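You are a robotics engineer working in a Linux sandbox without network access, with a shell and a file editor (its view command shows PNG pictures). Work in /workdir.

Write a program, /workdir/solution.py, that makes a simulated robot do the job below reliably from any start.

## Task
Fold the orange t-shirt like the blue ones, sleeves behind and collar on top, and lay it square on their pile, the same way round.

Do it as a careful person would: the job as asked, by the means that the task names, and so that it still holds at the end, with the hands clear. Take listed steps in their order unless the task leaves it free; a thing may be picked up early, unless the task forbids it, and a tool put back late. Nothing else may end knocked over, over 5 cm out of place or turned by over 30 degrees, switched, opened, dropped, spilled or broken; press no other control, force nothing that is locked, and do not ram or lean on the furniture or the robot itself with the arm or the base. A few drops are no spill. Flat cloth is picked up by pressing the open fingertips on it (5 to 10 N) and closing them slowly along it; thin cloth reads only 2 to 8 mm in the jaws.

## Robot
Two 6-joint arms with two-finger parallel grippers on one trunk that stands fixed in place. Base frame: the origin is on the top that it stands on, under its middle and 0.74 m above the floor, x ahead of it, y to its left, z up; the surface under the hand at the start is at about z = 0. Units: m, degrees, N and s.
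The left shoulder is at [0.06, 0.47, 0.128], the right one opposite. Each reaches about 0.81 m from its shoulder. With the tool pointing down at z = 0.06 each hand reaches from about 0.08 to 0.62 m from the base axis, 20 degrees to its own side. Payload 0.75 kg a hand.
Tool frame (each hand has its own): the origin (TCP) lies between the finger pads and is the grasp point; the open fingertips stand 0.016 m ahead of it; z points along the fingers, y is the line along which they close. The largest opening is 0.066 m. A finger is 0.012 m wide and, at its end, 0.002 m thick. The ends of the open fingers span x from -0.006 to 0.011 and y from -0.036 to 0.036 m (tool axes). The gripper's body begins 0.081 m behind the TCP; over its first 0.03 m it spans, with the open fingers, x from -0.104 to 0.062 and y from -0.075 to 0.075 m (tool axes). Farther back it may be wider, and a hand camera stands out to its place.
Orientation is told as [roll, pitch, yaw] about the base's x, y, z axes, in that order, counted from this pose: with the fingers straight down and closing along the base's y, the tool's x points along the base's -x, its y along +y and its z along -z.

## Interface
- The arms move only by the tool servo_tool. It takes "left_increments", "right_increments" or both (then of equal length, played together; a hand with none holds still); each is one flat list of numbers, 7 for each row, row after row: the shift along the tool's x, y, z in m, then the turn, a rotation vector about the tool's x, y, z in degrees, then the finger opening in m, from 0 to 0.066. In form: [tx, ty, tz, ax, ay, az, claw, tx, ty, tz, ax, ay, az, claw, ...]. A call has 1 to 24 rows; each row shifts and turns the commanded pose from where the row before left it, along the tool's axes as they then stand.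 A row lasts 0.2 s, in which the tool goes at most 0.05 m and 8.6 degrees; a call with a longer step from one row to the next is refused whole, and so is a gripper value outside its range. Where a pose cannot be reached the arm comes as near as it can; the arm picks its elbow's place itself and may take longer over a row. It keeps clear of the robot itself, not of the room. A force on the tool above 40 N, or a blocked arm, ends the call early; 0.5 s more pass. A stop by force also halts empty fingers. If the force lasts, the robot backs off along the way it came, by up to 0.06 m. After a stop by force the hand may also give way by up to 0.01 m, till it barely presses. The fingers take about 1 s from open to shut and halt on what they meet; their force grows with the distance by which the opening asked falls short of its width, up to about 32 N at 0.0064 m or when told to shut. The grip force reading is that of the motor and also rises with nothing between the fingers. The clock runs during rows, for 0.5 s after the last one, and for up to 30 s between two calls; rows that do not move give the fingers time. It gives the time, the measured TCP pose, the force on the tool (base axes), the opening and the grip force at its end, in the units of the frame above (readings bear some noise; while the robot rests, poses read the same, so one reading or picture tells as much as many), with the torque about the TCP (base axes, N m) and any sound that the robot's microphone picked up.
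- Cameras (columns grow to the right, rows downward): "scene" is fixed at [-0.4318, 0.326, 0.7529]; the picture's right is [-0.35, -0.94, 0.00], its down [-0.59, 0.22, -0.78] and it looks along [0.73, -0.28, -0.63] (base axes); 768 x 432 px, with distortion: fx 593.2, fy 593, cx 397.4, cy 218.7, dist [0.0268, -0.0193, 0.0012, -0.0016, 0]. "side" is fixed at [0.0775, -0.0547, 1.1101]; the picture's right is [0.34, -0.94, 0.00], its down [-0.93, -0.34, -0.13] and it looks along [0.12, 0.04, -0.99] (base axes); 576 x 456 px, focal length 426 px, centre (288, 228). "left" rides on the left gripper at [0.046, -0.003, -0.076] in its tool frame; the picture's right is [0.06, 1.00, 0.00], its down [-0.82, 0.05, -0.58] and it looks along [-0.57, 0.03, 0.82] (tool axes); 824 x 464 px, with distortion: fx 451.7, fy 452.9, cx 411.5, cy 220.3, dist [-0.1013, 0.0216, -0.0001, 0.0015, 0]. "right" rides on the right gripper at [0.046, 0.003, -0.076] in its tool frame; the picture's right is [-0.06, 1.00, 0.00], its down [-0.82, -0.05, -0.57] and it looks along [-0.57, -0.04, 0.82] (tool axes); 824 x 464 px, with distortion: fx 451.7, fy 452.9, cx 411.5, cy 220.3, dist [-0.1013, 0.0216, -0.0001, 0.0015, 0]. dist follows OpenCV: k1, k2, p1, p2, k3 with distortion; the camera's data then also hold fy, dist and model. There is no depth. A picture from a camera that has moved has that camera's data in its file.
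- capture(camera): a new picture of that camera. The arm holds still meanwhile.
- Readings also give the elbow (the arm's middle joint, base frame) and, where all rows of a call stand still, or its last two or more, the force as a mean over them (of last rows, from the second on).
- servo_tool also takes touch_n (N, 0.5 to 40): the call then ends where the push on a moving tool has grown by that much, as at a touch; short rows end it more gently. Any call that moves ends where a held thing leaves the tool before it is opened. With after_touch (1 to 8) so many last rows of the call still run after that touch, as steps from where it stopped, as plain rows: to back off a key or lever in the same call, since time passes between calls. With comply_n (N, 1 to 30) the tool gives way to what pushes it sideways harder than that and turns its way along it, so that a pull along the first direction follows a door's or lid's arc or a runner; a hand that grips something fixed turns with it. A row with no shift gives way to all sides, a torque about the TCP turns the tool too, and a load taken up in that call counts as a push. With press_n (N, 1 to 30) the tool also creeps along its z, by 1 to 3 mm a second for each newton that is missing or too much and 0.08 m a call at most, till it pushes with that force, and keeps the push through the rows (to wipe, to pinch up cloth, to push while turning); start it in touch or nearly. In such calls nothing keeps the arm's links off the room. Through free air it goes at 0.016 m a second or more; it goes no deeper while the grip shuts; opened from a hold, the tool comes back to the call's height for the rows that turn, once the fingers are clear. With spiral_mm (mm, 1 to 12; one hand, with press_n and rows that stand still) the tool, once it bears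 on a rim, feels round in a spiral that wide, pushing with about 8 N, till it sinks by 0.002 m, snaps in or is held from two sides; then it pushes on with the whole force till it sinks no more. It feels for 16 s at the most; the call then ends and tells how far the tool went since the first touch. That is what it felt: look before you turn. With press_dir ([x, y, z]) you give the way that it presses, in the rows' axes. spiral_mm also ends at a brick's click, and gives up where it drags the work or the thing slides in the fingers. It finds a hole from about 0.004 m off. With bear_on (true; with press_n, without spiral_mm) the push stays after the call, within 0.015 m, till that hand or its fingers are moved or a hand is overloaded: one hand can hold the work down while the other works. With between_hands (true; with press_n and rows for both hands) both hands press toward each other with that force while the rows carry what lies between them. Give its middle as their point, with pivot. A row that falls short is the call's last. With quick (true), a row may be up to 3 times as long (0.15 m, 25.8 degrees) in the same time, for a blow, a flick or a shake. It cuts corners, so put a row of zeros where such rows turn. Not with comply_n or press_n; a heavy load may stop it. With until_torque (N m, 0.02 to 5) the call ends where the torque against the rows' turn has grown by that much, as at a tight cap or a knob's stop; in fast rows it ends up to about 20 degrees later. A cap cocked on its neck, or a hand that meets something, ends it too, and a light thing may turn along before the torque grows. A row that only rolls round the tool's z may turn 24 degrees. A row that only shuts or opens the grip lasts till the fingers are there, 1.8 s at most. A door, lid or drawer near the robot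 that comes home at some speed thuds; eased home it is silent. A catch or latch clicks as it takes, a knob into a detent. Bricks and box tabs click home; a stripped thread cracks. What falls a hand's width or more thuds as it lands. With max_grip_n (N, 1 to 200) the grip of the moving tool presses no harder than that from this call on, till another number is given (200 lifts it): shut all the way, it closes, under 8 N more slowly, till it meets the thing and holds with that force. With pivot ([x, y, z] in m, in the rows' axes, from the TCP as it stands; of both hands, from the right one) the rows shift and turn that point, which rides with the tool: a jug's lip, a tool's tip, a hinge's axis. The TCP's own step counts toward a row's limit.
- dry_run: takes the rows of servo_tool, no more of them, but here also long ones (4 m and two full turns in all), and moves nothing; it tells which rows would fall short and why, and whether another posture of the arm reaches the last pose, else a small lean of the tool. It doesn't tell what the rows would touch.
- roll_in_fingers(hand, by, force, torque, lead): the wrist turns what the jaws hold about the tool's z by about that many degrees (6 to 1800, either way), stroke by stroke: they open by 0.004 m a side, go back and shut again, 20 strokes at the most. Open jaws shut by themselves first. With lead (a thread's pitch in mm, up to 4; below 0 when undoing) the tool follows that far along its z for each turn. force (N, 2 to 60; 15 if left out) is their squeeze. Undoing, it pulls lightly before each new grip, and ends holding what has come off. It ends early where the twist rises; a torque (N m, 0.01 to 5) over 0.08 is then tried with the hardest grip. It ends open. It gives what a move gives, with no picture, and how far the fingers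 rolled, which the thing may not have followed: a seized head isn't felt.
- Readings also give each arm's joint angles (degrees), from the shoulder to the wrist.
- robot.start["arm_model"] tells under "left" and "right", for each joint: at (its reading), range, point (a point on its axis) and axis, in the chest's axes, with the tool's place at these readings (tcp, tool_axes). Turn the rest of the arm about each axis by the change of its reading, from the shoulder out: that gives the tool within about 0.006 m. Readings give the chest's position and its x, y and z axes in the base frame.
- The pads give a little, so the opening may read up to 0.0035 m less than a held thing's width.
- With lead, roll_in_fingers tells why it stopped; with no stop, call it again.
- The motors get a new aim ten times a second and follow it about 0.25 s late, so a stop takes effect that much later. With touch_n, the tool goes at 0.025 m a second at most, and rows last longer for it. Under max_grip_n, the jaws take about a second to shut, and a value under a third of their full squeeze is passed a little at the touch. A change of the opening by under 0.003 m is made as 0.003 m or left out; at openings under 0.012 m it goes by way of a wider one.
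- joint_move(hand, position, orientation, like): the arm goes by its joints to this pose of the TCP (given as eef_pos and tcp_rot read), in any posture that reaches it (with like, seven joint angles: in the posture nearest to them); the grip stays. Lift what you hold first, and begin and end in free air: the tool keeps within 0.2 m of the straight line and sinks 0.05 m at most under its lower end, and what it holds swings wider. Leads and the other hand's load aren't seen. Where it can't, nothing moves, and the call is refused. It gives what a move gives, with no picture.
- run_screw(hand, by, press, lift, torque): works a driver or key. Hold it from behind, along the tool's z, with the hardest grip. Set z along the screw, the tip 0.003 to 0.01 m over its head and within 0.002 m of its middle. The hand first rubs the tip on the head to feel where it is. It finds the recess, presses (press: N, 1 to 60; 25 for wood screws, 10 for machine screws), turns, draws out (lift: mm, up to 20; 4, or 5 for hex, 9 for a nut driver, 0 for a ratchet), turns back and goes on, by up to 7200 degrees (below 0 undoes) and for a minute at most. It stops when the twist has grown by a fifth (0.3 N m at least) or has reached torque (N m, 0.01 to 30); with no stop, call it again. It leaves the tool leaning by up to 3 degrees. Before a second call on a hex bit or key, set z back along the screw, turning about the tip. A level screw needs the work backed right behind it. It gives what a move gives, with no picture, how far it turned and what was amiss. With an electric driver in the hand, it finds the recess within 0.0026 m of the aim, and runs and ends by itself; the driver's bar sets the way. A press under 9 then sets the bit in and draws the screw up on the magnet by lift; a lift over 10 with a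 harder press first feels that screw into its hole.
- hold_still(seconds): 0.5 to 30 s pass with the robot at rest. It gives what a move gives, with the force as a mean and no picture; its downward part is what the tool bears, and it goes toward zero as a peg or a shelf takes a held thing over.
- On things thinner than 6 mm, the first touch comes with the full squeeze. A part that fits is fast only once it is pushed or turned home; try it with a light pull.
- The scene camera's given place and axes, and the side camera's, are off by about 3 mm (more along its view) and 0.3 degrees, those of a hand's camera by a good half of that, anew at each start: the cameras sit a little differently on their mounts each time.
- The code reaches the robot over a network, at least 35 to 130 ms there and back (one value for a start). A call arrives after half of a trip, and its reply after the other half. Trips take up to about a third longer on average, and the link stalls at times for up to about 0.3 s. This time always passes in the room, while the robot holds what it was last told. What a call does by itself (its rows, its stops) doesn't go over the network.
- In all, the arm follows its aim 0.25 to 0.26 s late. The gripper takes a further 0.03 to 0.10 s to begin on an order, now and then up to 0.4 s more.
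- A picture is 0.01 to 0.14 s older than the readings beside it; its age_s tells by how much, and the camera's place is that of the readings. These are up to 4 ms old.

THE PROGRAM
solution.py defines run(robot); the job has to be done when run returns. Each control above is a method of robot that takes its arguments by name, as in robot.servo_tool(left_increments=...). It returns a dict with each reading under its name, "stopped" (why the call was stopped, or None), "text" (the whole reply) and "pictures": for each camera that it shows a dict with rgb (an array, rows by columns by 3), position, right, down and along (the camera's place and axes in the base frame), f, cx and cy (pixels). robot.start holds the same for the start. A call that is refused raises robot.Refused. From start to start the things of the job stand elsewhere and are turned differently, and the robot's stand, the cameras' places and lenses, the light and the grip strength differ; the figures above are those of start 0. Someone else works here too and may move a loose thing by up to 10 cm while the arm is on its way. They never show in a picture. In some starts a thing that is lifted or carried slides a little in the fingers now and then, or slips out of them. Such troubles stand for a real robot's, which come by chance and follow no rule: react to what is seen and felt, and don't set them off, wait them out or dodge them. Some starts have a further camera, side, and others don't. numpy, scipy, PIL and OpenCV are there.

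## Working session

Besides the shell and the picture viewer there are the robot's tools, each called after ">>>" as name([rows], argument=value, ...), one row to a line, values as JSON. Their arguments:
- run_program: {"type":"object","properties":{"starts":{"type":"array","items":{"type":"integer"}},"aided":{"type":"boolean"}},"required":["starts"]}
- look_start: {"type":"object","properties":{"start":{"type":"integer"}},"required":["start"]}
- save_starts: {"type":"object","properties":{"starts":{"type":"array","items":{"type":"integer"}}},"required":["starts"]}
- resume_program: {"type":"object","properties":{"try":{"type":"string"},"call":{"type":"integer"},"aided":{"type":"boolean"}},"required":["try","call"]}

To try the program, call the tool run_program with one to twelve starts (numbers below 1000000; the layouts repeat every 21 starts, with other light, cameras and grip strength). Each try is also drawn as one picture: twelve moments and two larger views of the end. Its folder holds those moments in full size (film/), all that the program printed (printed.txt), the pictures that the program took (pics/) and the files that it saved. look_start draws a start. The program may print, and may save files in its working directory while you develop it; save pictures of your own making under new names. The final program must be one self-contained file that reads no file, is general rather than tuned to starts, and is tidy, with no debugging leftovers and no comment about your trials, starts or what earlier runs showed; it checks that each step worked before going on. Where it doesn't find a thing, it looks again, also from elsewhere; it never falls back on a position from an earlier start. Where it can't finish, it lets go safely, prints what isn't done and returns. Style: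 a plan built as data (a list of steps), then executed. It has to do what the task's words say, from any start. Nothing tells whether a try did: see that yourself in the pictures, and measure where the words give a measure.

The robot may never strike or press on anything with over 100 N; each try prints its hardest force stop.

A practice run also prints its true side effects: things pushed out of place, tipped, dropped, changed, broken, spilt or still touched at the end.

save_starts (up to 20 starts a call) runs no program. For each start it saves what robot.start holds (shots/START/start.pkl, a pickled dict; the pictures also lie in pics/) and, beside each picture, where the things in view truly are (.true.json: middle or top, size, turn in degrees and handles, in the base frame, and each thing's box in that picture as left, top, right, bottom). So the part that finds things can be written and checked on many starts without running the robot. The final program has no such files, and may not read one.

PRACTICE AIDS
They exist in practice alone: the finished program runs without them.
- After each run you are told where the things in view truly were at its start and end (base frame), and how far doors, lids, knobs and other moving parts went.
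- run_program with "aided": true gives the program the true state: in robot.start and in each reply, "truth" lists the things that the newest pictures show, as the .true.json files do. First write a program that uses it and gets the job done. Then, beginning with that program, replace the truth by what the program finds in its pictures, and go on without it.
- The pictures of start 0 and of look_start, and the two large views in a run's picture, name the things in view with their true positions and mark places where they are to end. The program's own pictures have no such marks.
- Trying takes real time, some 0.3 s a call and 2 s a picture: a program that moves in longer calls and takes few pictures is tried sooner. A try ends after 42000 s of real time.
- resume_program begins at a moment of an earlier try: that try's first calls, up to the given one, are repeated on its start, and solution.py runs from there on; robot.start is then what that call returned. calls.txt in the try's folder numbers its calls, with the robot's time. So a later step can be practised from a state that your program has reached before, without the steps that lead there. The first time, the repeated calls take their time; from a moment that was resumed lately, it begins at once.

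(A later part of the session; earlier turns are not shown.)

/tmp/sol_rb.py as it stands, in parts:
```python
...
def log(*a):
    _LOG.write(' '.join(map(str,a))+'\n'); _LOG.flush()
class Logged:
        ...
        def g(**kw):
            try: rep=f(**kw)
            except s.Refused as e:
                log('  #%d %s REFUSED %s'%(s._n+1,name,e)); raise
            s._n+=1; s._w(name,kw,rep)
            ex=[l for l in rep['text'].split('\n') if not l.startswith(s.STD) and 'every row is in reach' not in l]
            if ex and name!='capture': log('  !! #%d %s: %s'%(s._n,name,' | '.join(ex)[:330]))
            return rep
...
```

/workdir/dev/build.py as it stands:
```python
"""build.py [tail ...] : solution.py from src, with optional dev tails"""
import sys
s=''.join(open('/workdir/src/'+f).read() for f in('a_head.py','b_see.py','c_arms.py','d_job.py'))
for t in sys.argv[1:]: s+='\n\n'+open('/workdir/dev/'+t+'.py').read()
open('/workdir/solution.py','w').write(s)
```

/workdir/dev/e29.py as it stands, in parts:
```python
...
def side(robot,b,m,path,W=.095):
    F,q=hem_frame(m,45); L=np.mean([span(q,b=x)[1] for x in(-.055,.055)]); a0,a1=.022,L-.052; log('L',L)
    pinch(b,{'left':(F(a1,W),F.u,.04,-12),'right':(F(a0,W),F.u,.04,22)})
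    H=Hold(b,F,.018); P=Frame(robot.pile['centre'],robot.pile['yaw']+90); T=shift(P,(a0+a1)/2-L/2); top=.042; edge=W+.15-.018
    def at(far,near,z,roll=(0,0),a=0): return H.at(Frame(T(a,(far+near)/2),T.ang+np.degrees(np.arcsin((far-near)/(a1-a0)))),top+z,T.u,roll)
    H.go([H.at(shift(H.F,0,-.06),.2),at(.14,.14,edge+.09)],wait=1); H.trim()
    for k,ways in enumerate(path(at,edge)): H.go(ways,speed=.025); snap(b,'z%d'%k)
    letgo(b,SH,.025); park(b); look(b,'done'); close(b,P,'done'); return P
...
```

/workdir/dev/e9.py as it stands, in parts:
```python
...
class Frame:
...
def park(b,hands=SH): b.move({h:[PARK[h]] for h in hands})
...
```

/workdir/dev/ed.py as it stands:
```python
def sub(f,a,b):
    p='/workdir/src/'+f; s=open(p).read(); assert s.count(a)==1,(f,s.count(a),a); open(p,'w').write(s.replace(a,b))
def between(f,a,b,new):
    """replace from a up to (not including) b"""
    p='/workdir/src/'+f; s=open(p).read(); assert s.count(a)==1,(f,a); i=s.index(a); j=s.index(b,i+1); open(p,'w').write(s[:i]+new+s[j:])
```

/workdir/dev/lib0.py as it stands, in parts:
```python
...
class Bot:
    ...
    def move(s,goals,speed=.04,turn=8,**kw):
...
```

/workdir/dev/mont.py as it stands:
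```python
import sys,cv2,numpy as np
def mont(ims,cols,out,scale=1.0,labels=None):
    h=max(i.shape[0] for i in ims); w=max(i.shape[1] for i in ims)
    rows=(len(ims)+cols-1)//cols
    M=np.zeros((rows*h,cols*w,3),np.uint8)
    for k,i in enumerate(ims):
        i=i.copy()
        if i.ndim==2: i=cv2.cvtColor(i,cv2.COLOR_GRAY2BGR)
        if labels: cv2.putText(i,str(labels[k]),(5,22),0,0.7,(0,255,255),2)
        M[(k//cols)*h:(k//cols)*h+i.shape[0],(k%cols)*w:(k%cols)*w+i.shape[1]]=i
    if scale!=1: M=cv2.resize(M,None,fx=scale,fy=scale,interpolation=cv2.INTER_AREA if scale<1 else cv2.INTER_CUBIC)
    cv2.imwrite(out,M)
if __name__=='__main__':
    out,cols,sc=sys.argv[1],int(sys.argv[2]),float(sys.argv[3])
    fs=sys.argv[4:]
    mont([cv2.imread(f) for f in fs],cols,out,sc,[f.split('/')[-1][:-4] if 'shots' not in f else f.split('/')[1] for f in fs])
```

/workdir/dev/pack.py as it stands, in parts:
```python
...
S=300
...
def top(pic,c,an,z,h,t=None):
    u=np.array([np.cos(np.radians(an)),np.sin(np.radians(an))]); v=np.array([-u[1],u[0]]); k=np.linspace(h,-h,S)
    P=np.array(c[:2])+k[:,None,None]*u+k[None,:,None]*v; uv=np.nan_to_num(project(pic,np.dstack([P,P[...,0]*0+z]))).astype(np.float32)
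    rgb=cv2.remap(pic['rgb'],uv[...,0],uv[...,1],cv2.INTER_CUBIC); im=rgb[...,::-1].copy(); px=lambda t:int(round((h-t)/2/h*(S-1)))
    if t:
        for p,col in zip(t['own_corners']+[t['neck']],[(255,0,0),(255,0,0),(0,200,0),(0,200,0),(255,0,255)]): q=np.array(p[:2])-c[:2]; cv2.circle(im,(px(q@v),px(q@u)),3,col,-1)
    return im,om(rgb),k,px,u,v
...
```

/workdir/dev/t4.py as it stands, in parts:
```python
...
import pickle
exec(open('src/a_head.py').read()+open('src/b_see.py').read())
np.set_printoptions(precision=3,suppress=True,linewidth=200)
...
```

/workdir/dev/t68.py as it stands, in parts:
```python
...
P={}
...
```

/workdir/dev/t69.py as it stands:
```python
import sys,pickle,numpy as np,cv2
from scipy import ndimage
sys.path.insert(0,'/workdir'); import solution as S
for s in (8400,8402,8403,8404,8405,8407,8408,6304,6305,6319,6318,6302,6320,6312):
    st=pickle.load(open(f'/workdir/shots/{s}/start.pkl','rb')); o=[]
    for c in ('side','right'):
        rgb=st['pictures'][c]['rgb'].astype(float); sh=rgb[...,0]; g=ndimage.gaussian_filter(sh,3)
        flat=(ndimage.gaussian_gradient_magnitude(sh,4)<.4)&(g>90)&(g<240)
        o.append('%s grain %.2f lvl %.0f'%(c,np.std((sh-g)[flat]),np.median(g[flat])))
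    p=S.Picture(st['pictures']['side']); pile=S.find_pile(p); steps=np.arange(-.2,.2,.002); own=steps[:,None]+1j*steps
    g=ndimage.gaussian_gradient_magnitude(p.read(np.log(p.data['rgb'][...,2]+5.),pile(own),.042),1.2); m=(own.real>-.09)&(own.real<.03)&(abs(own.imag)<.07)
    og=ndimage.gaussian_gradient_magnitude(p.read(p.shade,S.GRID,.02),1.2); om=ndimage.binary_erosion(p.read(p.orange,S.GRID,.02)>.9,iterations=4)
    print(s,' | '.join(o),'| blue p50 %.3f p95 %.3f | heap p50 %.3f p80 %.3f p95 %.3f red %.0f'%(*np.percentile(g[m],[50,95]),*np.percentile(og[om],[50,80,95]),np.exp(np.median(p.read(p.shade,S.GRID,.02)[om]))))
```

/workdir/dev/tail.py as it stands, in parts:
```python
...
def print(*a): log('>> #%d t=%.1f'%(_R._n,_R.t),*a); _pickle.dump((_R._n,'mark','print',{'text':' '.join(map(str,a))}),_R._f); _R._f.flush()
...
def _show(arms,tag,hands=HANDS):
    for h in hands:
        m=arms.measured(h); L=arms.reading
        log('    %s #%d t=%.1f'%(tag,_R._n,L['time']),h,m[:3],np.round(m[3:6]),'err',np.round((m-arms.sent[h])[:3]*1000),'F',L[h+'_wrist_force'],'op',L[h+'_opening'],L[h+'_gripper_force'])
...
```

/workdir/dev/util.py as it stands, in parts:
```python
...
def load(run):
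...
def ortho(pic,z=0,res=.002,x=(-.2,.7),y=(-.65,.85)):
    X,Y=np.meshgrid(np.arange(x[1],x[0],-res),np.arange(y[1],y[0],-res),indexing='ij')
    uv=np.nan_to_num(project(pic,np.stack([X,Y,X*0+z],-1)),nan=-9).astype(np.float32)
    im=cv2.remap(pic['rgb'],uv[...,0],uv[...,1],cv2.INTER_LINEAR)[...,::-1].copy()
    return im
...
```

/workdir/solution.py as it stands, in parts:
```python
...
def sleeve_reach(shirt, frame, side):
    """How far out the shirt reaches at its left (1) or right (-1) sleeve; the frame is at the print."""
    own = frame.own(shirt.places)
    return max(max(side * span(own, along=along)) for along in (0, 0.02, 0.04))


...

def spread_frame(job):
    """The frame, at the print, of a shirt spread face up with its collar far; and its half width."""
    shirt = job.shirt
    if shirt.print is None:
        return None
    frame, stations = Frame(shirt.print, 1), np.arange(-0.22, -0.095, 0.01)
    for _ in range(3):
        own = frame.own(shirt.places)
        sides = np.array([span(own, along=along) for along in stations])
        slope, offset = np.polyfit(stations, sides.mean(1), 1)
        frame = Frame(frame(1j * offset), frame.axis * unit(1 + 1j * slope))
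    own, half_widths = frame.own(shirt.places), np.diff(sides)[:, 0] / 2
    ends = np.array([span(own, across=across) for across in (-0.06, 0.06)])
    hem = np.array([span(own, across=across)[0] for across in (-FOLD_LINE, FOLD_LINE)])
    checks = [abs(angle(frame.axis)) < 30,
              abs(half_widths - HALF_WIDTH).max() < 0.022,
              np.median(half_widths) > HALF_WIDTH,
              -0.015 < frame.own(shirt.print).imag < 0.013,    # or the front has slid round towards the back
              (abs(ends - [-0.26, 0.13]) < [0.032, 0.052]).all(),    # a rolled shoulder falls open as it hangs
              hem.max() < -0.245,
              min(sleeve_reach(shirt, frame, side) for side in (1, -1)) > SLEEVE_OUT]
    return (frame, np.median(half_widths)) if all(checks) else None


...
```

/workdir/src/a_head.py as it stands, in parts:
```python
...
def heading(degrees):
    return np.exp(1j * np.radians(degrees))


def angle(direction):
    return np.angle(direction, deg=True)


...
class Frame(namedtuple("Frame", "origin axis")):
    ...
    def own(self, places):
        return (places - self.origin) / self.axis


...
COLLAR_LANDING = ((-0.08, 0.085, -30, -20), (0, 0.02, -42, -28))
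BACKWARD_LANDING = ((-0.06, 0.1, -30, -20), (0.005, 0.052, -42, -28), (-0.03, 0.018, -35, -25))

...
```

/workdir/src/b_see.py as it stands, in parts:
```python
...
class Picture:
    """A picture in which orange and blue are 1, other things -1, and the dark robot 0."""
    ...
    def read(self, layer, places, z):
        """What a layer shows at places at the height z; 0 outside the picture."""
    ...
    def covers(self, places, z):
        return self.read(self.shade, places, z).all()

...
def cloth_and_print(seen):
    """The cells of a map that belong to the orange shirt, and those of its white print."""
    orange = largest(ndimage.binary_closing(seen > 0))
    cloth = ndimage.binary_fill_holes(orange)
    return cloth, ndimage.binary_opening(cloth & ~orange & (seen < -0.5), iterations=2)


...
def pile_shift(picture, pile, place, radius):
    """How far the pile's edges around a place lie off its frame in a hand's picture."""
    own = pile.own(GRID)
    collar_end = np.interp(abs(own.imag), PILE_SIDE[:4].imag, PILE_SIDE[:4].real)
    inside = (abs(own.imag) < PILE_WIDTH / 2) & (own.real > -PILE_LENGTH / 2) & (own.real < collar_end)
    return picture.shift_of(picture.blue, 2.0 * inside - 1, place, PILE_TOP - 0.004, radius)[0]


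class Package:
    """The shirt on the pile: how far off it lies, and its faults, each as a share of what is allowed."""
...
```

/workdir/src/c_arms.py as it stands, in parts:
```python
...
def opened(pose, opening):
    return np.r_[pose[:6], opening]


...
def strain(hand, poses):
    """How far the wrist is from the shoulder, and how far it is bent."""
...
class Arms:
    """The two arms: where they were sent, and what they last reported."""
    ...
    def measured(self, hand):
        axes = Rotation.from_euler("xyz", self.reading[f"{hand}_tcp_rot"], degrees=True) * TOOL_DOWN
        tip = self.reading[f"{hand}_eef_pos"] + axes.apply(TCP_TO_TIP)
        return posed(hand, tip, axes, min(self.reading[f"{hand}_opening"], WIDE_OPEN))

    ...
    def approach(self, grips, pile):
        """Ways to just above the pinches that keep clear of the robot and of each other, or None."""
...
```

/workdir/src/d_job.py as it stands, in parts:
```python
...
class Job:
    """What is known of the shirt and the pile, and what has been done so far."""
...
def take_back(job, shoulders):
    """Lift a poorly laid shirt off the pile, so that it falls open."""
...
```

```bash
cd /workdir; cat > dev/ub.py <<'E'
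def _bench(robot):
    job=Job(robot); a=job.arms; a.park()
    Arms.check_hold=lambda *k:None
    def pinch(ch):
        w=a.approach(ch[0],job.pile); a.move({h:v[:1] for h,v in w.items()},quick=True); a.move({h:[opened(v[1],0)] for h,v in w.items()}); _show(a,'at'); return ch[0]
    job.pinch=pinch
    for x,y,t,al in UB:
        job.pile=Frame(x+1j*y,heading(t)); print('pile',x,y,t)
        try: take_back(job,job.pile(np.array([al+.06j,.075-.06j])))
        except Trouble as e: print(e)
        a.park()
UB=[(.259,-.218,-17,.075),(.259,-.218,-17,.09),(.254,-.226,-25,.085)]
_run=_bench
E
python3 dev/build.py tail ub; cd dev; sed -i 's/; pile=S.find_pile(p);/; pile=S.find_pile(p) or S.Frame(.2-.2j,1);/' t69.py; python3 t69.py
```

```text
8400 side grain 1.63 lvl 124 | right grain 1.80 lvl 156 | blue p50 0.013 p95 0.029 | heap p50 0.037 p80 0.068 p95 0.110 red 110
8402 side grain 2.46 lvl 153 | right grain 1.81 lvl 158 | blue p50 0.012 p95 0.025 | heap p50 0.028 p80 0.058 p95 0.099 red 144
8403 side grain 1.86 lvl 173 | right grain 1.00 lvl 231 | blue p50 0.000 p95 0.712 | heap p50 0.030 p80 0.068 p95 0.118 red 155
8404 side grain 1.20 lvl 123 | right grain 2.35 lvl 158 | blue p50 0.014 p95 0.032 | heap p50 0.039 p80 0.066 p95 0.119 red 109
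8405 side grain 1.73 lvl 127 | right grain 1.62 lvl 162 | blue p50 0.018 p95 0.042 | heap p50 0.043 p80 0.077 p95 0.136 red 101
8407 side grain 2.18 lvl 159 | right grain 1.01 lvl 185 | blue p50 0.011 p95 0.027 | heap p50 0.032 p80 0.067 p95 0.104 red 162
8408 side grain 1.43 lvl 137 | right grain 2.31 lvl 157 | blue p50 0.011 p95 0.026 | heap p50 0.036 p80 0.069 p95 0.107 red 132
6304 side grain 2.14 lvl 155 | right grain 1.82 lvl 147 | blue p50 0.012 p95 0.026 | heap p50 0.033 p80 0.066 p95 0.106 red 154
6305 side grain 1.37 lvl 137 | right grain 1.02 lvl 163 | blue p50 0.011 p95 0.026 | heap p50 0.035 p80 0.071 p95 0.113 red 144
6319 side grain 1.58 lvl 164 | right grain 1.16 lvl 166 | blue p50 0.021 p95 0.263 | heap p50 0.041 p80 0.076 p95 0.117 red 131
6318 side grain 3.45 lvl 190 | right grain 1.13 lvl 203 | blue p50 0.012 p95 0.027 | heap p50 0.029 p80 0.065 p95 0.112 red 178
6302 side grain 1.82 lvl 150 | right grain 1.39 lvl 171 | blue p50 0.010 p95 0.024 | heap p50 0.029 p80 0.062 p95 0.101 red 147
6320 side grain 2.10 lvl 146 | right grain 2.05 lvl 159 | blue p50 0.000 p95 0.677 | heap p50 0.039 p80 0.079 p95 0.129 red 123
6312 side grain 2.33 lvl 142 | right grain 2.31 lvl 174 | blue p50 0.012 p95 0.027 | heap p50 0.038 p80 0.073 p95 0.109 red 132
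```

>>> resume_program(try="083_start8400", call=3)

```text
start 8400: the program ran to its end; ended at 63 s after 39 calls; force stops 0; side effects: none; picture: runs/085_start8400/film.png
truly, at the start (base frame, m): orange t-shirt middle [0.158, 0.187, 0.028], its own corners (two of the hem, then the upper outer ends) [[0.125, 0.147, 0.002], [0.131, 0.208, 0.002], [0.089, 0.219, 0.01], [0.189, 0.125, 0.001]], the middle of its top edge [0.211, 0.22, 0.016], 20% lying open; folded blue t-shirt middle [0.259, -0.218, 0.031], turned -107.0 degrees; folded blue t-shirt middle [0.258, -0.214, 0.01], turned -109.0 degrees
truly, at the end (base frame, m): orange t-shirt middle [0.158, 0.187, 0.028], its own corners (two of the hem, then the upper outer ends) [[0.125, 0.147, 0.002], [0.131, 0.208, 0.002], [0.089, 0.219, 0.01], [0.189, 0.125, 0.001]], the middle of its top edge [0.211, 0.22, 0.016], 20% lying open; shallow washing basket middle [0.48, 0.65, 0.03], turned -90.0 degrees; folded blue t-shirt middle [0.259, -0.218, 0.031], turned -107.0 degrees; folded blue t-shirt middle [0.258, -0.214, 0.01], turned -109.0 degrees
```

```bash
cd /workdir; grep -v ' hang' runs/085_start8400/log.txt | grep -v ' right ' | cut -c1-330; cd dev; python3 - <<'E'
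from util import *
L=load('/workdir/runs/085_start8400')
print([j['range'] for j in L[0][3]['arm_model']['left']['joints']] if 'arm_model' in L[0][3] else L[0][3].keys())
for n,name,kw,d in L:
    if name=='servo_tool': print(n,d['left_joint angles'],d['right_joint angles'])
E
```

```text
>> #3 t=6.0 pile 0.259 -0.218 -17
    at #7 t=10.9 left [ 0.35  -0.181  0.089] [ 44. -19. -18.] err [1. 2. 2.] F [-2.9, 2.6, 2.5] op 0.0 23.7
    hold #8 t=13.9 left [0.312 0.066 0.355] [ 27.  -8. -15.] err [ 2. -6. -5.] F [8.5, -12.8, 9.5] op 0.0 23.6
    hold #10 t=16.1 left [0.207 0.25  0.432] [ 28.  -9. -16.] err [ 2. -3.  2.] F [2.6, -5.5, 8.9] op 0.0 22.9
  !! #12 servo_tool: left hand out of reach, approached as far as the arm can: row 14 (row 14: joint 6 at its end (1 is at the shoulder); short by 0.011 m and 2.0 degrees)
>> #12 t=20.1 a place was out of reach
>> #15 t=24.9 pile 0.259 -0.218 -17
    at #19 t=29.9 left [ 0.364 -0.184  0.092] [ 54. -29. -19.] err [1. 3. 5.] F [3.7, -3.9, 4.3] op 0.0 24.0
    hold #20 t=33.0 left [0.312 0.067 0.356] [ 27.  -8. -15.] err [ 2. -5. -4.] F [8.2, -10.7, 8.6] op 0.0 24.3
    hold #22 t=35.2 left [0.206 0.249 0.431] [ 28.  -9. -16.] err [ 1. -3.  1.] F [1.7, -5.4, 9.4] op 0.0 24.5
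  !! #24 servo_tool: left hand out of reach, approached as far as the arm can: row 14 (row 14: joint 6 at its end (1 is at the shoulder); short by 0.011 m and 2.0 degrees)
>> #24 t=39.5 a place was out of reach
>> #27 t=44.2 pile 0.254 -0.226 -25
    at #31 t=49.1 left [ 0.36  -0.205  0.093] [ 57. -20. -12.] err [4. 2. 6.] F [3.8, -3.5, 4.3] op 0.0 24.6
    hold #32 t=52.3 left [0.312 0.067 0.357] [28. -0. -0.] err [ 2. -7. -3.] F [6.7, -12.2, 9.2] op 0.0 24.8
    hold #34 t=54.6 left [0.207 0.25  0.43 ] [29. -1. -1.] err [ 2. -3.  0.] F [1.0, -6.0, 7.9] op 0.0 25.2
  !! #36 servo_tool: left hand out of reach, approached as far as the arm can: row 13 (row 13: the arm can't take that pose from this posture; short by 0.035 m and 4.0 degrees)
>> #36 t=58.4 a place was out of reach
Traceback (most recent call last):
  File "<stdin>", line 3, in <module>
KeyError: 'joints'
```

```bash
cd /workdir/dev; python3 - <<'E'
from util import *
sys.path.insert(0,'/workdir/src_083'); import solution_clean as S
L=load('/workdir/runs/085_start8400')
m=L[0][3]['arm_model']['left']; print({k:(v if k=='range' else '') for k,v in m.items()} if isinstance(m,dict) else m)
class R: start=L[0][3]
a=S.Arms(R)
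for n,name,kw,d in L:
    if name=='servo_tool' and n in (7,8,10,12,31,32,34,36):
        a.reading=d; print(n,d['left_joint angles'],a.measured('left').round(3))
E
```

```text
{'at': '', 'range': [[-175.0, 175.0], [-104.0, 70.0], [0.0, 0.0], [2.0, 178.0], [-175.0, 175.0], [-105.0, 126.0], [-175.0, 175.0]], 'point': '', 'axis': '', 'slides': '', 'tcp': '', 'tool_axes': ''}
7 [59.2, 53.6, 0.0, 40.2, 31.8, 48.9, -45.7] [  0.35   -0.181   0.089  43.904 -18.822 -18.066   0.   ]
8 [53.3, 10.7, 0.0, 52.6, 10.6, 90.2, -19.3] [  0.312   0.066   0.355  27.213  -8.469 -15.058   0.   ]
10 [44.8, -22.3, 0.0, 72.2, 14.8, 103.9, -22.8] [  0.207   0.25    0.432  27.955  -9.162 -15.989   0.   ]
12 [22.8, 4.7, 0.0, 131.3, 117.8, 13.1, -175.3] [  0.462   0.256   0.069  50.724  -7.526 -53.515   0.   ]
31 [58.7, 54.5, 0.0, 44.8, 48.6, 36.0, -59.5] [  0.36   -0.205   0.093  56.87  -20.014 -12.412   0.   ]
32 [57.9, 9.2, 0.0, 54.4, 0.2, 88.1, -0.4] [ 0.312  0.067  0.357 28.3   -0.147 -0.274  0.   ]
34 [55.2, -24.0, 0.0, 73.8, 1.4, 101.0, -2.0] [ 0.207  0.25   0.43  29.191 -0.784 -1.224  0.   ]
36 [31.4, -9.6, 0.0, 136.9, 25.0, 2.7, -58.0] [  0.41    0.253   0.112  50.301  -0.813 -32.737   0.   ]
```

```bash
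cd /workdir; python3 dev/build.py; cd dev; cat > t70.py <<'E'
from t68 import *
class R: start=pickle.load(open('/workdir/shots/8400/start.pkl','rb'))
for rolls in ((-30,-42,-35),(-20,-30,-25),(-10,-22,-22),(-5,-18,-20),(0,-15,-15),(0,0,0)):
  S.BACKWARD_LANDING=tuple((*w[:2],r,w[3]) for w,r in zip(S.BACKWARD_LANDING,rolls)); o=[]
  for l in (2,0,11):
    job=S.Job(R); a=job.arms; job.pile=S.Frame(P[l][0]+1j*P[l][1],S.heading(P[l][2])); a.sent=dict(S.PARK)
    a.can_move=lambda w:True; a.measured=lambda h:a.sent[h]; a.check_hold=lambda h:None; a.release=lambda *k:None
    tr=[]
    def play(t,quick=False): tr.append(t); a.sent.update({h:p[-1] for h,p in t.items()})
    a.play=play
    def pinch(ch):
        w=a.approach(ch[0],job.pile); a.sent.update({h:v[-1] for h,v in w.items()}); return ch[0]
    job.pinch=pinch
    S.take_back(job,job.pile(np.array([.075+.06j,.075-.06j])))
    o.append([S.strain(h,np.array(tr[-1][h]))[1].min().round() for h in S.HANDS])
  print(rolls,np.array(o).tolist())
E
python3 t70.py; cat > t71.py <<'E'
import pickle,glob,numpy as np
o={}
for run in sorted(glob.glob('/workdir/runs/080_start*')):
    try: f=open(run+'/log.pkl','rb')
    except OSError: print('no log',run); continue
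    while True:
        try: n,name,kw,d=pickle.load(f)
        except EOFError: break
        if name=='mark' and kw=='print' and d['text'][0]!=' ': step=d['text'][:12]; k=0
        if name=='servo_tool': last=d
        if name=='mark' and kw=='hang': k+=1; o.setdefault((step,k),[]).append([last[h+'_joint angles'][5] for h in('left','right')])
for k,v in sorted(o.items()): v=np.array(v); print(k,len(v),'left bend',np.percentile(v[:,0],[0,20,50]).round(),'right',np.percentile(v[:,1],[0,20,50]).round())
E
python3 t71.py
```

```text
(-30, -42, -35) [[-4.0, 40.0], [-16.0, 40.0], [-25.0, 40.0]]
(-20, -30, -25) [[9.0, 40.0], [-1.0, 40.0], [-10.0, 40.0]]
(-10, -22, -22) [[13.0, 40.0], [3.0, 40.0], [-5.0, 40.0]]
(-5, -18, -20) [[16.0, 40.0], [6.0, 40.0], [-2.0, 40.0]]
(0, -15, -15) [[22.0, 40.0], [12.0, 40.0], [5.0, 40.0]]
(0, 0, 0) [[39.0, 40.0], [31.0, 40.0], [24.0, 40.0]]
('fold the hem', 1) 26 left bend [97. 97. 97.] right [-12.  11.  12.]
('fold the hem', 2) 26 left bend [67. 68. 68.] right [16. 17. 17.]
('lay it acros', 1) 25 left bend [110. 110. 110.] right [54. 64. 65.]
('lay it acros', 2) 25 left bend [49. 50. 50.] right [68. 71. 72.]
('lay it on th', 1) 21 left bend [46. 51. 58.] right [103. 106. 111.]
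('lay it on th', 2) 21 left bend [39. 44. 58.] right [62. 72. 77.]
('open it by h', 1) 15 left bend [119. 119. 120.] right [90. 91. 92.]
('open it by h', 2) 15 left bend [57. 58. 58.] right [54. 54. 59.]
('open it by i', 1) 22 left bend [119. 119. 120.] right [90. 92. 92.]
('open it by i', 2) 22 left bend [57. 57. 57.] right [54. 59. 59.]
('spread it fa', 1) 49 left bend [119. 119. 120.] right [66. 76. 79.]
('spread it fa', 2) 49 left bend [18. 19. 20.] right [50. 61. 64.]
('take it back', 1) 11 left bend [94. 95. 96.] right [95. 95. 96.]
('take it back', 2) 11 left bend [106. 108. 108.] right [60. 63. 64.]
('take it back', 3) 11 left bend [15. 16. 16.] right [39. 40. 41.]
('turn it over', 1) 8 left bend [110. 110. 111.] right [65. 65. 66.]
('turn it over', 2) 8 left bend [50. 50. 50.] right [68. 70. 72.]
```

```bash
cd /workdir/dev; python3 - <<'E'
from ed import *
sub('a_head.py','((-0.06, 0.1, -30, -20), (0.005, 0.052, -42, -28), (-0.03, 0.018, -35, -25))','((-0.06, 0.1, 0, -20), (0.005, 0.052, -14, -28), (-0.03, 0.018, -14, -25))')
E
cat pk.py; cat pack.py | head -20; ls ../runs/*/packs.pkl | wc -l; ls ../runs/*/log.pkl | wc -l; ls -la /tmp/handj.pkl
```

```text
"""cache of package pictures"""
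import sys,glob,os; sys.path.insert(0,'/workdir/dev')
from util import *
def packages(run):
    f=run+'/packs.pkl'
    if os.path.exists(f): return pickle.load(open(f,'rb'))
    last={}; out=[]; lab=run.split('/')[-1].replace('_start',':')
    for n,name,kw,d in load(run):
        if name!='mark': last.update(d.get('pictures') or {}); continue
        if kw=='end' or kw=='look' and 'package' in d.get('left_at',{}):
            p=d.get('pile_now'); true=p and (complex(*p['centre'][:2]),np.exp(1j*np.radians(p['yaw']+90)))
            if not(true or d.get('pile')): continue
            out.append(dict(label=lab,n=n,pics=dict(last),pile=d.get('pile') or true,true=true,truth=d['truth_now'],seen=d.get('seen')))
    pickle.dump(out,open(f,'wb')); return out
def allp(pats): return [p for a in pats for r in sorted(glob.glob('/workdir/runs/'+a+'*')) if os.path.exists(r+'/log.pkl') for p in packages(r)]
"""pack.py out.png run... : each halved state and the package it gave, in the true pile's frame"""
import sys,glob; sys.path.insert(0,'/workdir/dev')
from util import *
S=300
def om(rgb): f=rgb.astype(float); return (f[...,0]-f[...,1])/(f.sum(-1)+30)>.17
def crop(pic,P,w):
    u,v=project(pic,P).astype(int); rgb=pic['rgb']; y0=min(max(v-w,0),rgb.shape[0]-2*w); x0=min(max(u-w,0),rgb.shape[1]-2*w)
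    return cv2.resize(rgb[y0:y0+2*w,x0:x0+2*w,::-1],(S,S),interpolation=cv2.INTER_CUBIC)
def top(pic,c,an,z,h,t=None):
    u=np.array([np.cos(np.radians(an)),np.sin(np.radians(an))]); v=np.array([-u[1],u[0]]); k=np.linspace(h,-h,S)
    P=np.array(c[:2])+k[:,None,None]*u+k[None,:,None]*v; uv=np.nan_to_num(project(pic,np.dstack([P,P[...,0]*0+z]))).astype(np.float32)
    rgb=cv2.remap(pic['rgb'],uv[...,0],uv[...,1],cv2.INTER_CUBIC); im=rgb[...,::-1].copy(); px=lambda t:int(round((h-t)/2/h*(S-1)))
    if t:
        for p,col in zip(t['own_corners']+[t['neck']],[(255,0,0),(255,0,0),(0,200,0),(0,200,0),(255,0,255)]): q=np.array(p[:2])-c[:2]; cv2.circle(im,(px(q@v),px(q@u)),3,col,-1)
    return im,om(rgb),k,px,u,v
def pack(run,hang=True):
    last={}; out=[]; z=False; lab=run.split('start')[-1]; half=None
    for n,name,kw,d in load(run):
        if name!='mark': last.update(d.get('pictures') or {}); continue
        cam=last.get('side',last.get('scene'))
139
203
-rw-r--r-- 1 agent agent 12623765 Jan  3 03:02 /tmp/handj.pkl
```

```bash
cd /workdir/dev; cat > t72.py <<'E'
"""smoothness measures on logged packages, also with a dim, grainy, sharpened camera"""
from pk import *
sys.path.insert(0,'/workdir'); import solution as S
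from scipy import ndimage
from pack import top
items=[]
for r in sorted(glob.glob('/workdir/runs/0[78]*_start*')):
    if os.path.exists(r+'/packs.pkl'):
        for p in pickle.load(open(r+'/packs.pkl','rb')):
            pile=S.Frame(*p['pile'])
            if 'side' in p['pics'] and S.Picture(p['pics']['side']).covers(pile(1.25*S.PILE_OUTLINE),.054): items.append((p['label'][1:],p['pics']['side'],tuple(pile)))
for name,n,p,pv in pickle.load(open('/tmp/handj.pkl','rb')):
    pv=S.Frame(*pv); items.append(('H'+name[-4:],p,(pv.origin+S.pile_shift(S.Picture(p),pv,pv.origin,.15),pv.axis)))
pickle.dump(items,open('/tmp/items.pkl','wb')); print(len(items))
E
python3 t72.py; cat > t73.py <<'E'
from util import *
sys.path.insert(0,'/workdir'); import solution as S
from scipy import ndimage
from pack import top
items=pickle.load(open('/tmp/items.pkl','rb')); rng=np.random.default_rng(0)
steps=np.arange(-.2,.2,.002); own=steps[:,None]+1j*steps
def meas(d,pile):
    p=S.Picture(d); orange,shade=(p.read(l,pile(own),.054) for l in (p.orange,p.shade)); cloth,white=S.cloth_and_print(orange)
    plain=ndimage.binary_erosion(orange>.9,iterations=4)&cloth&~((own.real>.035)&(abs(own.imag)<.06))
    o=[]
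    for s in (1.2,2):
        w=(orange>.9)*1.; w=ndimage.binary_erosion(w>0,iterations=1)*1.
        sm=ndimage.gaussian_filter(shade*w,s)/(ndimage.gaussian_filter(w,s)+1e-6); g=np.hypot(*np.gradient(sm)) if s>1.5 else ndimage.gaussian_gradient_magnitude(shade,s)
        o+=list(np.percentile(g[plain],[25,95]))
    return o
def harsh(d):
    f=d['rgb'].astype(np.float32)*.75; f=f+1.0*(f-cv2.GaussianBlur(f,(0,0),1.2))+rng.normal(0,1.6,f.shape); return dict(d,rgb=f.clip(0,255).astype(np.uint8))
if __name__=='__main__':
    items=[i for i in items if S.Package(S.Picture(i[1]),S.Frame(*i[2])).offset is not None]
    A=np.array([meas(d,S.Frame(*p)) for l,d,p in items]); B=np.array([meas(harsh(d),S.Frame(*p)) for l,d,p in items])
    print('plain',np.percentile(A,[10,50,90],axis=0)); print('harsh/plain',np.percentile(B/A,[10,50,90],axis=0))
    k=np.argsort(A[:,3]); ims=[];labs=[]
    for i in k[-50:]:
        l,d,p=items[i]; ims.append(top(d,(p[0].real,p[0].imag),S.angle(p[1]),.055,.14)[0]); labs.append('%s %.0f/%.0f %.0f'%(l[-5:],A[i,0]*1e3,A[i,1]*1e3,A[i,3]*1e3))
    mont(ims,10,'../view/a.png',.66,labs)
E
python3 t73.py
```

```text
72
plain [[0.009 0.041 0.006 0.031]
 [0.011 0.052 0.008 0.04 ]
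 [0.013 0.076 0.01  0.061]]
harsh/plain [[1.084 1.055 1.033 1.02 ]
 [1.23  1.142 1.103 1.077]
 [1.302 1.226 1.139 1.13 ]]
```

View /workdir/view/a.png

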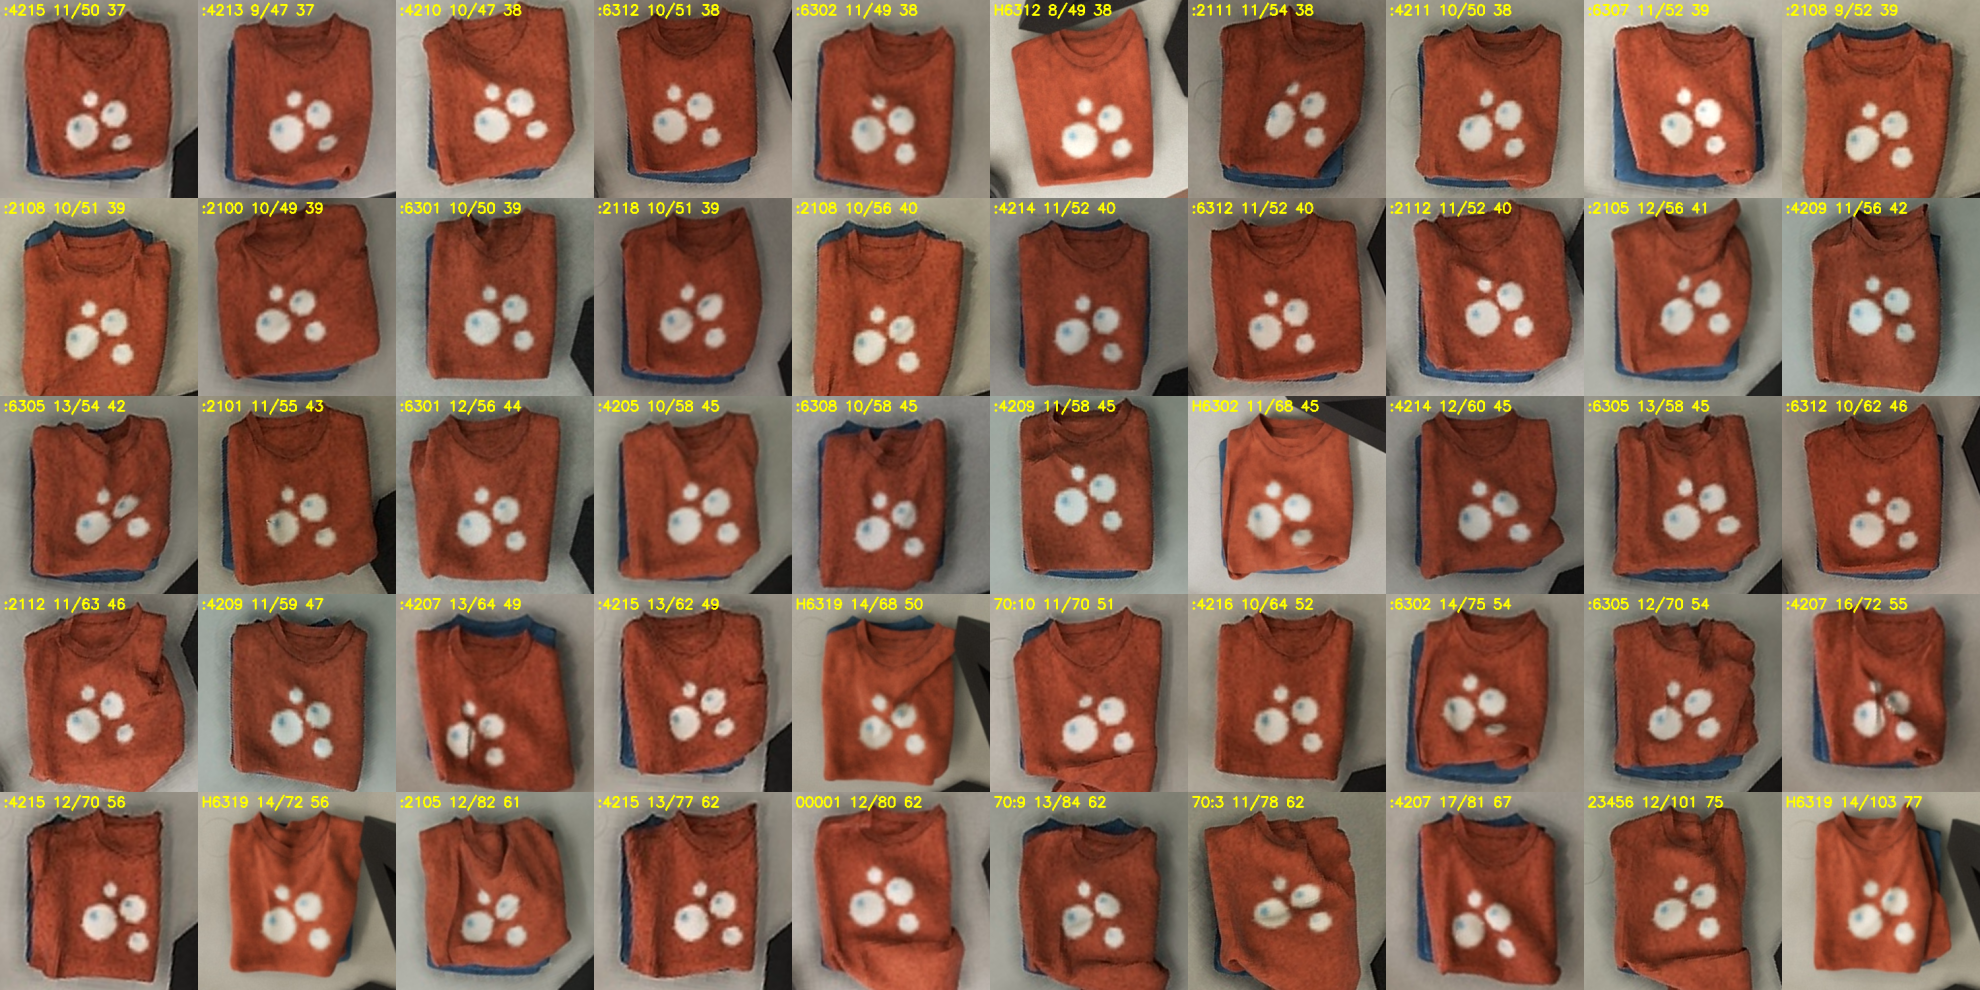

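```bash
cd /workdir/dev; cat > t74.py <<'E'
from util import *
import glob
src=open('/workdir/solution.py').read().replace('return (frame, np.median(half_widths)) if all(checks) else None','return checks,frame.own(shirt.print).imag,half_widths,ends,hem,[sleeve_reach(shirt, frame, side) for side in (1, -1)]')
S={'__name__':'m'}; exec(src,S)
N='angle width median print ends hem sleeve'.split(); ims=[];labs=[]
class J: pass
for run in sorted(glob.glob('/workdir/runs/080_start*')):
    try: f=open(run+'/log.pkl','rb')
    except OSError: continue
    step=''; k=0
    while True:
        try: n,name,kw,d=pickle.load(f)
        except EOFError: break
        if name=='capture' and kw['camera']=='side': side=d['pictures']['side']
        if name!='mark': continue
        if kw=='print' and d['text'][0]!=' ': k=k+1 if d['text'].startswith('spread') else 0
        if kw=='look' and k:
            j=J(); j.shirt=S['Shirt'](d['seen']/100); r=S['spread_frame'](j)
            bad=['noprint'] if r is None else [a for a,c in zip(N,r[0]) if not c]
            if bad:
                print(run[-4:],k,bad,'' if r is None else 'print %.0f hw %s ends %s hem %s slv %s'%(r[1]*1e3,np.round(np.percentile(r[2],[0,50,100])*1e3),np.round(r[3].ravel()*1e3),np.round(r[4]*1e3),np.round(np.array(r[5])*1e3)))
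                p=dict(side,rgb=cv2.imdecode(side['rgb'],1)); ims.append(ortho(p,0,.0022,(.03,.606),(-.1,.476))); labs.append('%s P%d %s'%(run[-4:],k,','.join(b[:4] for b in bad)))
mont(ims,7,'../view/a.png',1,labs)
E
python3 t74.py
```

```text
6301 1 ['sleeve'] print 5 hw [144. 147. 149.] ends [-260.  132. -268.  138.] hem [-258. -269.] slv [211. 160.]
6302 1 ['hem'] print -3 hw [139. 154. 158.] ends [-267.  157. -266.  148.] hem [-272. -244.] slv [197. 225.]
6302 1 ['noprint'] 
6304 1 ['median'] print 8 hw [135. 146. 156.] ends [-254.  148. -259.  143.] hem [-254. -252.] slv [200. 198.]
6304 2 ['print'] print 13 hw [156. 157. 158.] ends [-266.  145. -271.  152.] hem [-261. -268.] slv [234. 192.]
6305 1 ['print'] print 15 hw [154. 156. 157.] ends [-267.  143. -274.  138.] hem [-266. -277.] slv [179. 184.]
6307 1 ['angle', 'width', 'median', 'hem'] print 8 hw [ 84. 123. 173.] ends [-252.  131. -269.   99.] hem [-193. -191.] slv [196. 179.]
6308 1 ['print', 'hem', 'sleeve'] print 28 hw [145. 155. 156.] ends [-263.  142. -272.  147.] hem [-244. -266.] slv [199. 150.]
6308 2 ['print', 'sleeve'] print 29 hw [151. 152. 154.] ends [-267.  150. -271.  149.] hem [-257. -269.] slv [219. 142.]
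6312 1 ['median', 'print'] print -21 hw [131. 133. 141.] ends [-257.  139. -269.  131.] hem [-261. -279.] slv [212. 183.]
6312 1 ['print', 'hem'] print 13 hw [152. 156. 157.] ends [-264.  149. -254.  158.] hem [-263. -241.] slv [182. 233.]
6312 1 ['angle', 'width', 'median', 'print', 'ends', 'hem', 'sleeve'] print -27 hw [124. 144. 156.] ends [-334.   15. -365.  -14.] hem [-209. -344.] slv [50. 77.]
6312 2 ['width', 'median', 'print', 'ends', 'hem', 'sleeve'] print 72 hw [  0. 100. 141.] ends [-165.   -4. -257.   63.] hem [ -96. -218.] slv [196.  55.]
6312 1 ['print'] print 14 hw [155. 156. 157.] ends [-267.  139. -269.  130.] hem [-253. -277.] slv [216. 194.]
6312 2 ['print'] print 15 hw [155. 156. 157.] ends [-269.  140. -267.  139.] hem [-257. -275.] slv [222. 229.]
6312 3 ['print'] print 14 hw [156. 156. 158.] ends [-266.  138. -276.  134.] hem [-254. -274.] slv [226. 225.]
6312 1 ['width', 'median', 'print', 'ends', 'hem', 'sleeve'] print -23 hw [ 99. 139. 142.] ends [-251.  127. -221.  118.] hem [-250. -209.] slv [145. 204.]
6317 1 ['width', 'median', 'hem'] print -14 hw [ 88. 123. 126.] ends [-248.  139. -256.  127.] hem [-195. -224.] slv [214. 191.]
6317 1 ['hem'] print -3 hw [148. 154. 156.] ends [-271.  148. -254.  145.] hem [-272. -241.] slv [171. 226.]
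6319 1 ['width', 'median', 'print', 'ends', 'hem'] print 31 hw [120. 129. 145.] ends [-231.  129. -296.  117.] hem [-230. -305.] slv [232. 187.]
6319 1 ['sleeve'] print 5 hw [153. 157. 159.] ends [-266.  146. -270.  139.] hem [-264. -272.] slv [175. 154.]
6319 2 ['median'] print 7 hw [139. 145. 147.] ends [-269.  140. -284.  134.] hem [-258. -293.] slv [183. 176.]
6319 1 ['median', 'ends'] print -9 hw [128. 134. 139.] ends [-287.   97. -295.  105.] hem [-281. -296.] slv [173. 189.]
6319 2 ['median'] print 7 hw [133. 142. 149.] ends [-281.  136. -261.  122.] hem [-287. -250.] slv [173. 248.]
6321 1 ['median', 'print', 'hem'] print -23 hw [136. 144. 144.] ends [-271.  135. -251.  137.] hem [-236. -242.] slv [174. 213.]
```

View /workdir/view/a.png

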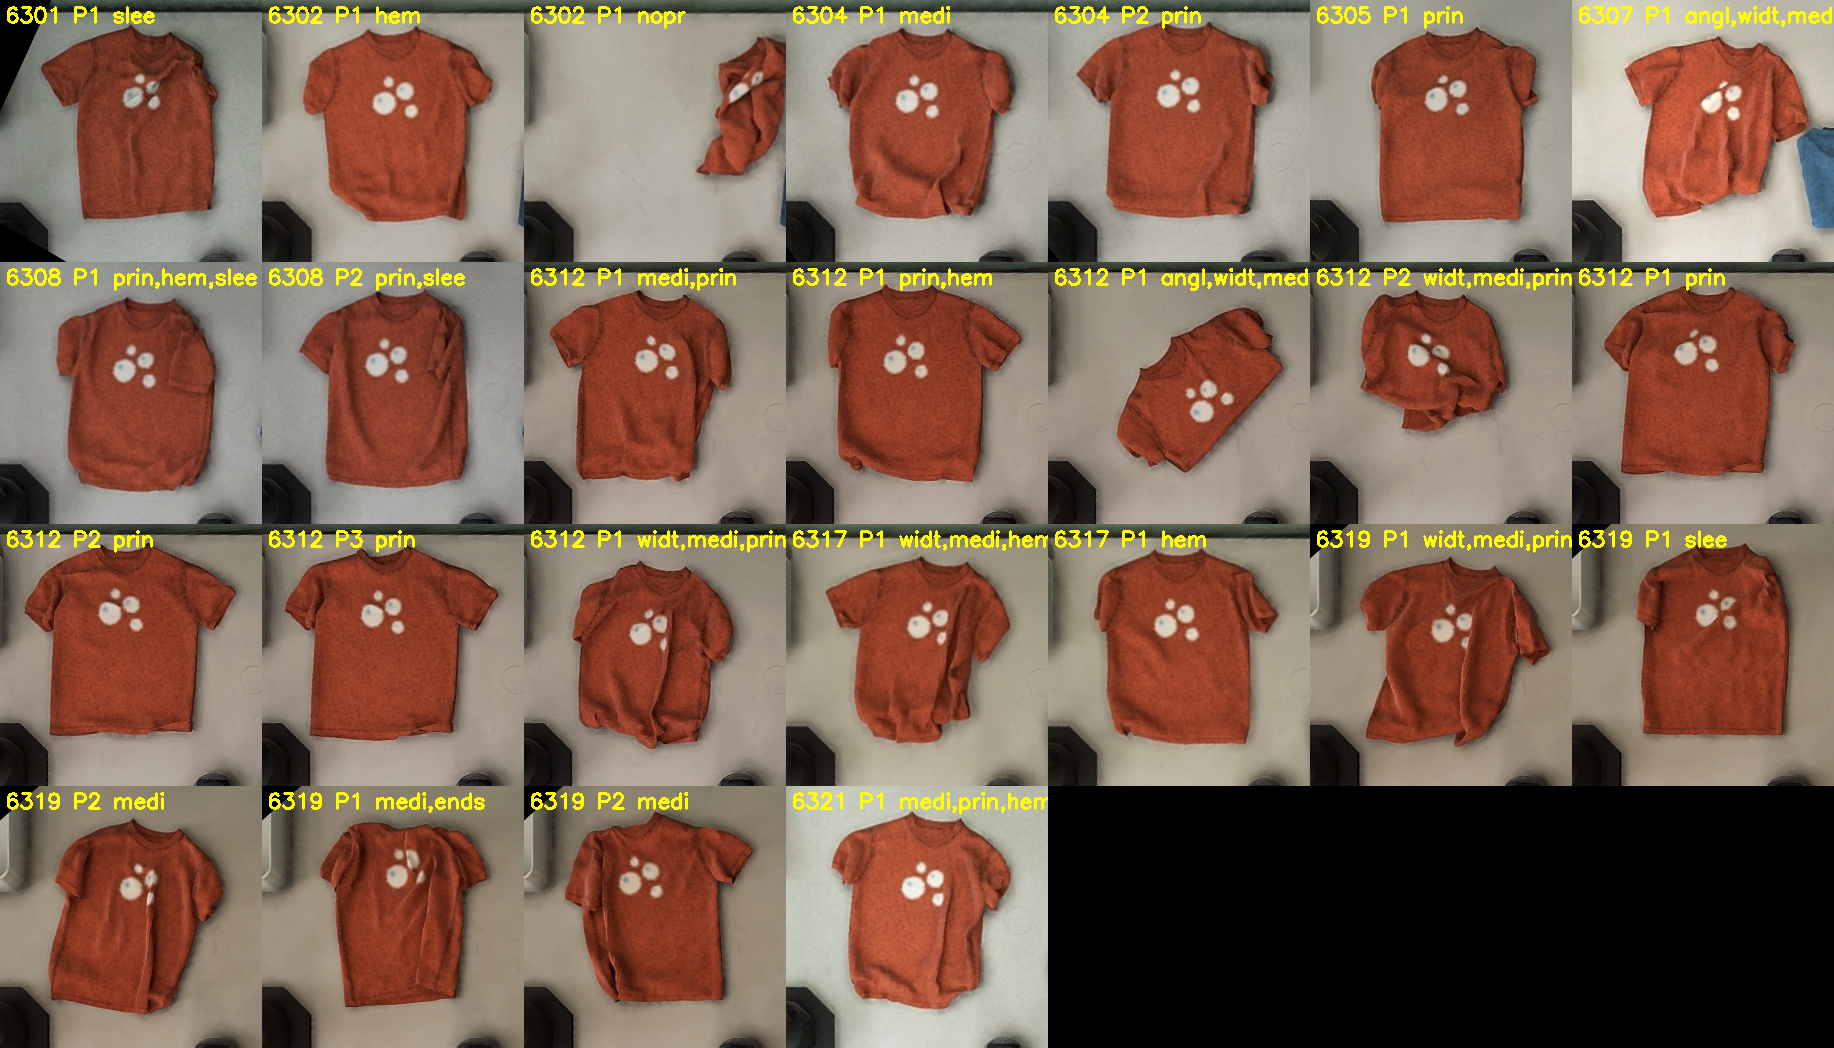

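```bash
cd /workdir/dev; cat > t75.py <<'E'
from t73 import *
def meas(d,pile):
    p=S.Picture(d); orange,shade=(p.read(l,pile(own),.054) for l in (p.orange,p.shade)); cloth,white=S.cloth_and_print(orange)
    col=((own.real>.035)&(abs(own.imag)<.06)); pl=lambda k:ndimage.binary_erosion(orange>.9,iterations=k)&cloth&~col
    G=ndimage.gaussian_gradient_magnitude
    return [np.percentile(g[m],95) for g,m in ((G(shade,1.2),pl(4)),(G(ndimage.median_filter(shade,5),1.2),pl(4)),(G(ndimage.median_filter(shade,5),1.2),pl(5)),(G(shade,1.8),pl(5)))]
def grain(d):
    f=d['rgb'].astype(np.float32)*.7; f=f+rng.normal(0,2.5,f.shape); return dict(d,rgb=f.clip(0,255).astype(np.uint8))
items=[i for i in items if S.Package(S.Picture(i[1]),S.Frame(*i[2])).offset is not None]
A,B,C=(np.array([meas(f(d),S.Frame(*p)) for l,d,p in items]) for f in (lambda d:d,harsh,grain))
print('plain',np.percentile(A,[10,50,90],axis=0)); print('harsh',np.percentile(B/A,[50,90],axis=0)); print('grain',np.percentile(C/A,[50,90],axis=0))
k=np.argsort(A[:,2]); ims=[];labs=[]
for i in k[-32:]:
    l,d,p=items[i]; ims.append(top(d,(p[0].real,p[0].imag),S.angle(p[1]),.055,.14)[0]); labs.append('%s %.0f  %.0f'%(l[-5:],A[i,0]*1e3,A[i,2]*1e3))
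mont(ims,8,'../view/a.png',.8,labs)
E
python3 t75.py
```

```text
plain [[0.041 0.036 0.034 0.034]
 [0.052 0.046 0.044 0.043]
 [0.076 0.069 0.069 0.065]]
harsh [[1.142 1.066 1.078 1.096]
 [1.226 1.124 1.14  1.163]]
grain [[0.996 0.982 0.985 0.992]
 [1.01  0.996 1.    1.002]]
```

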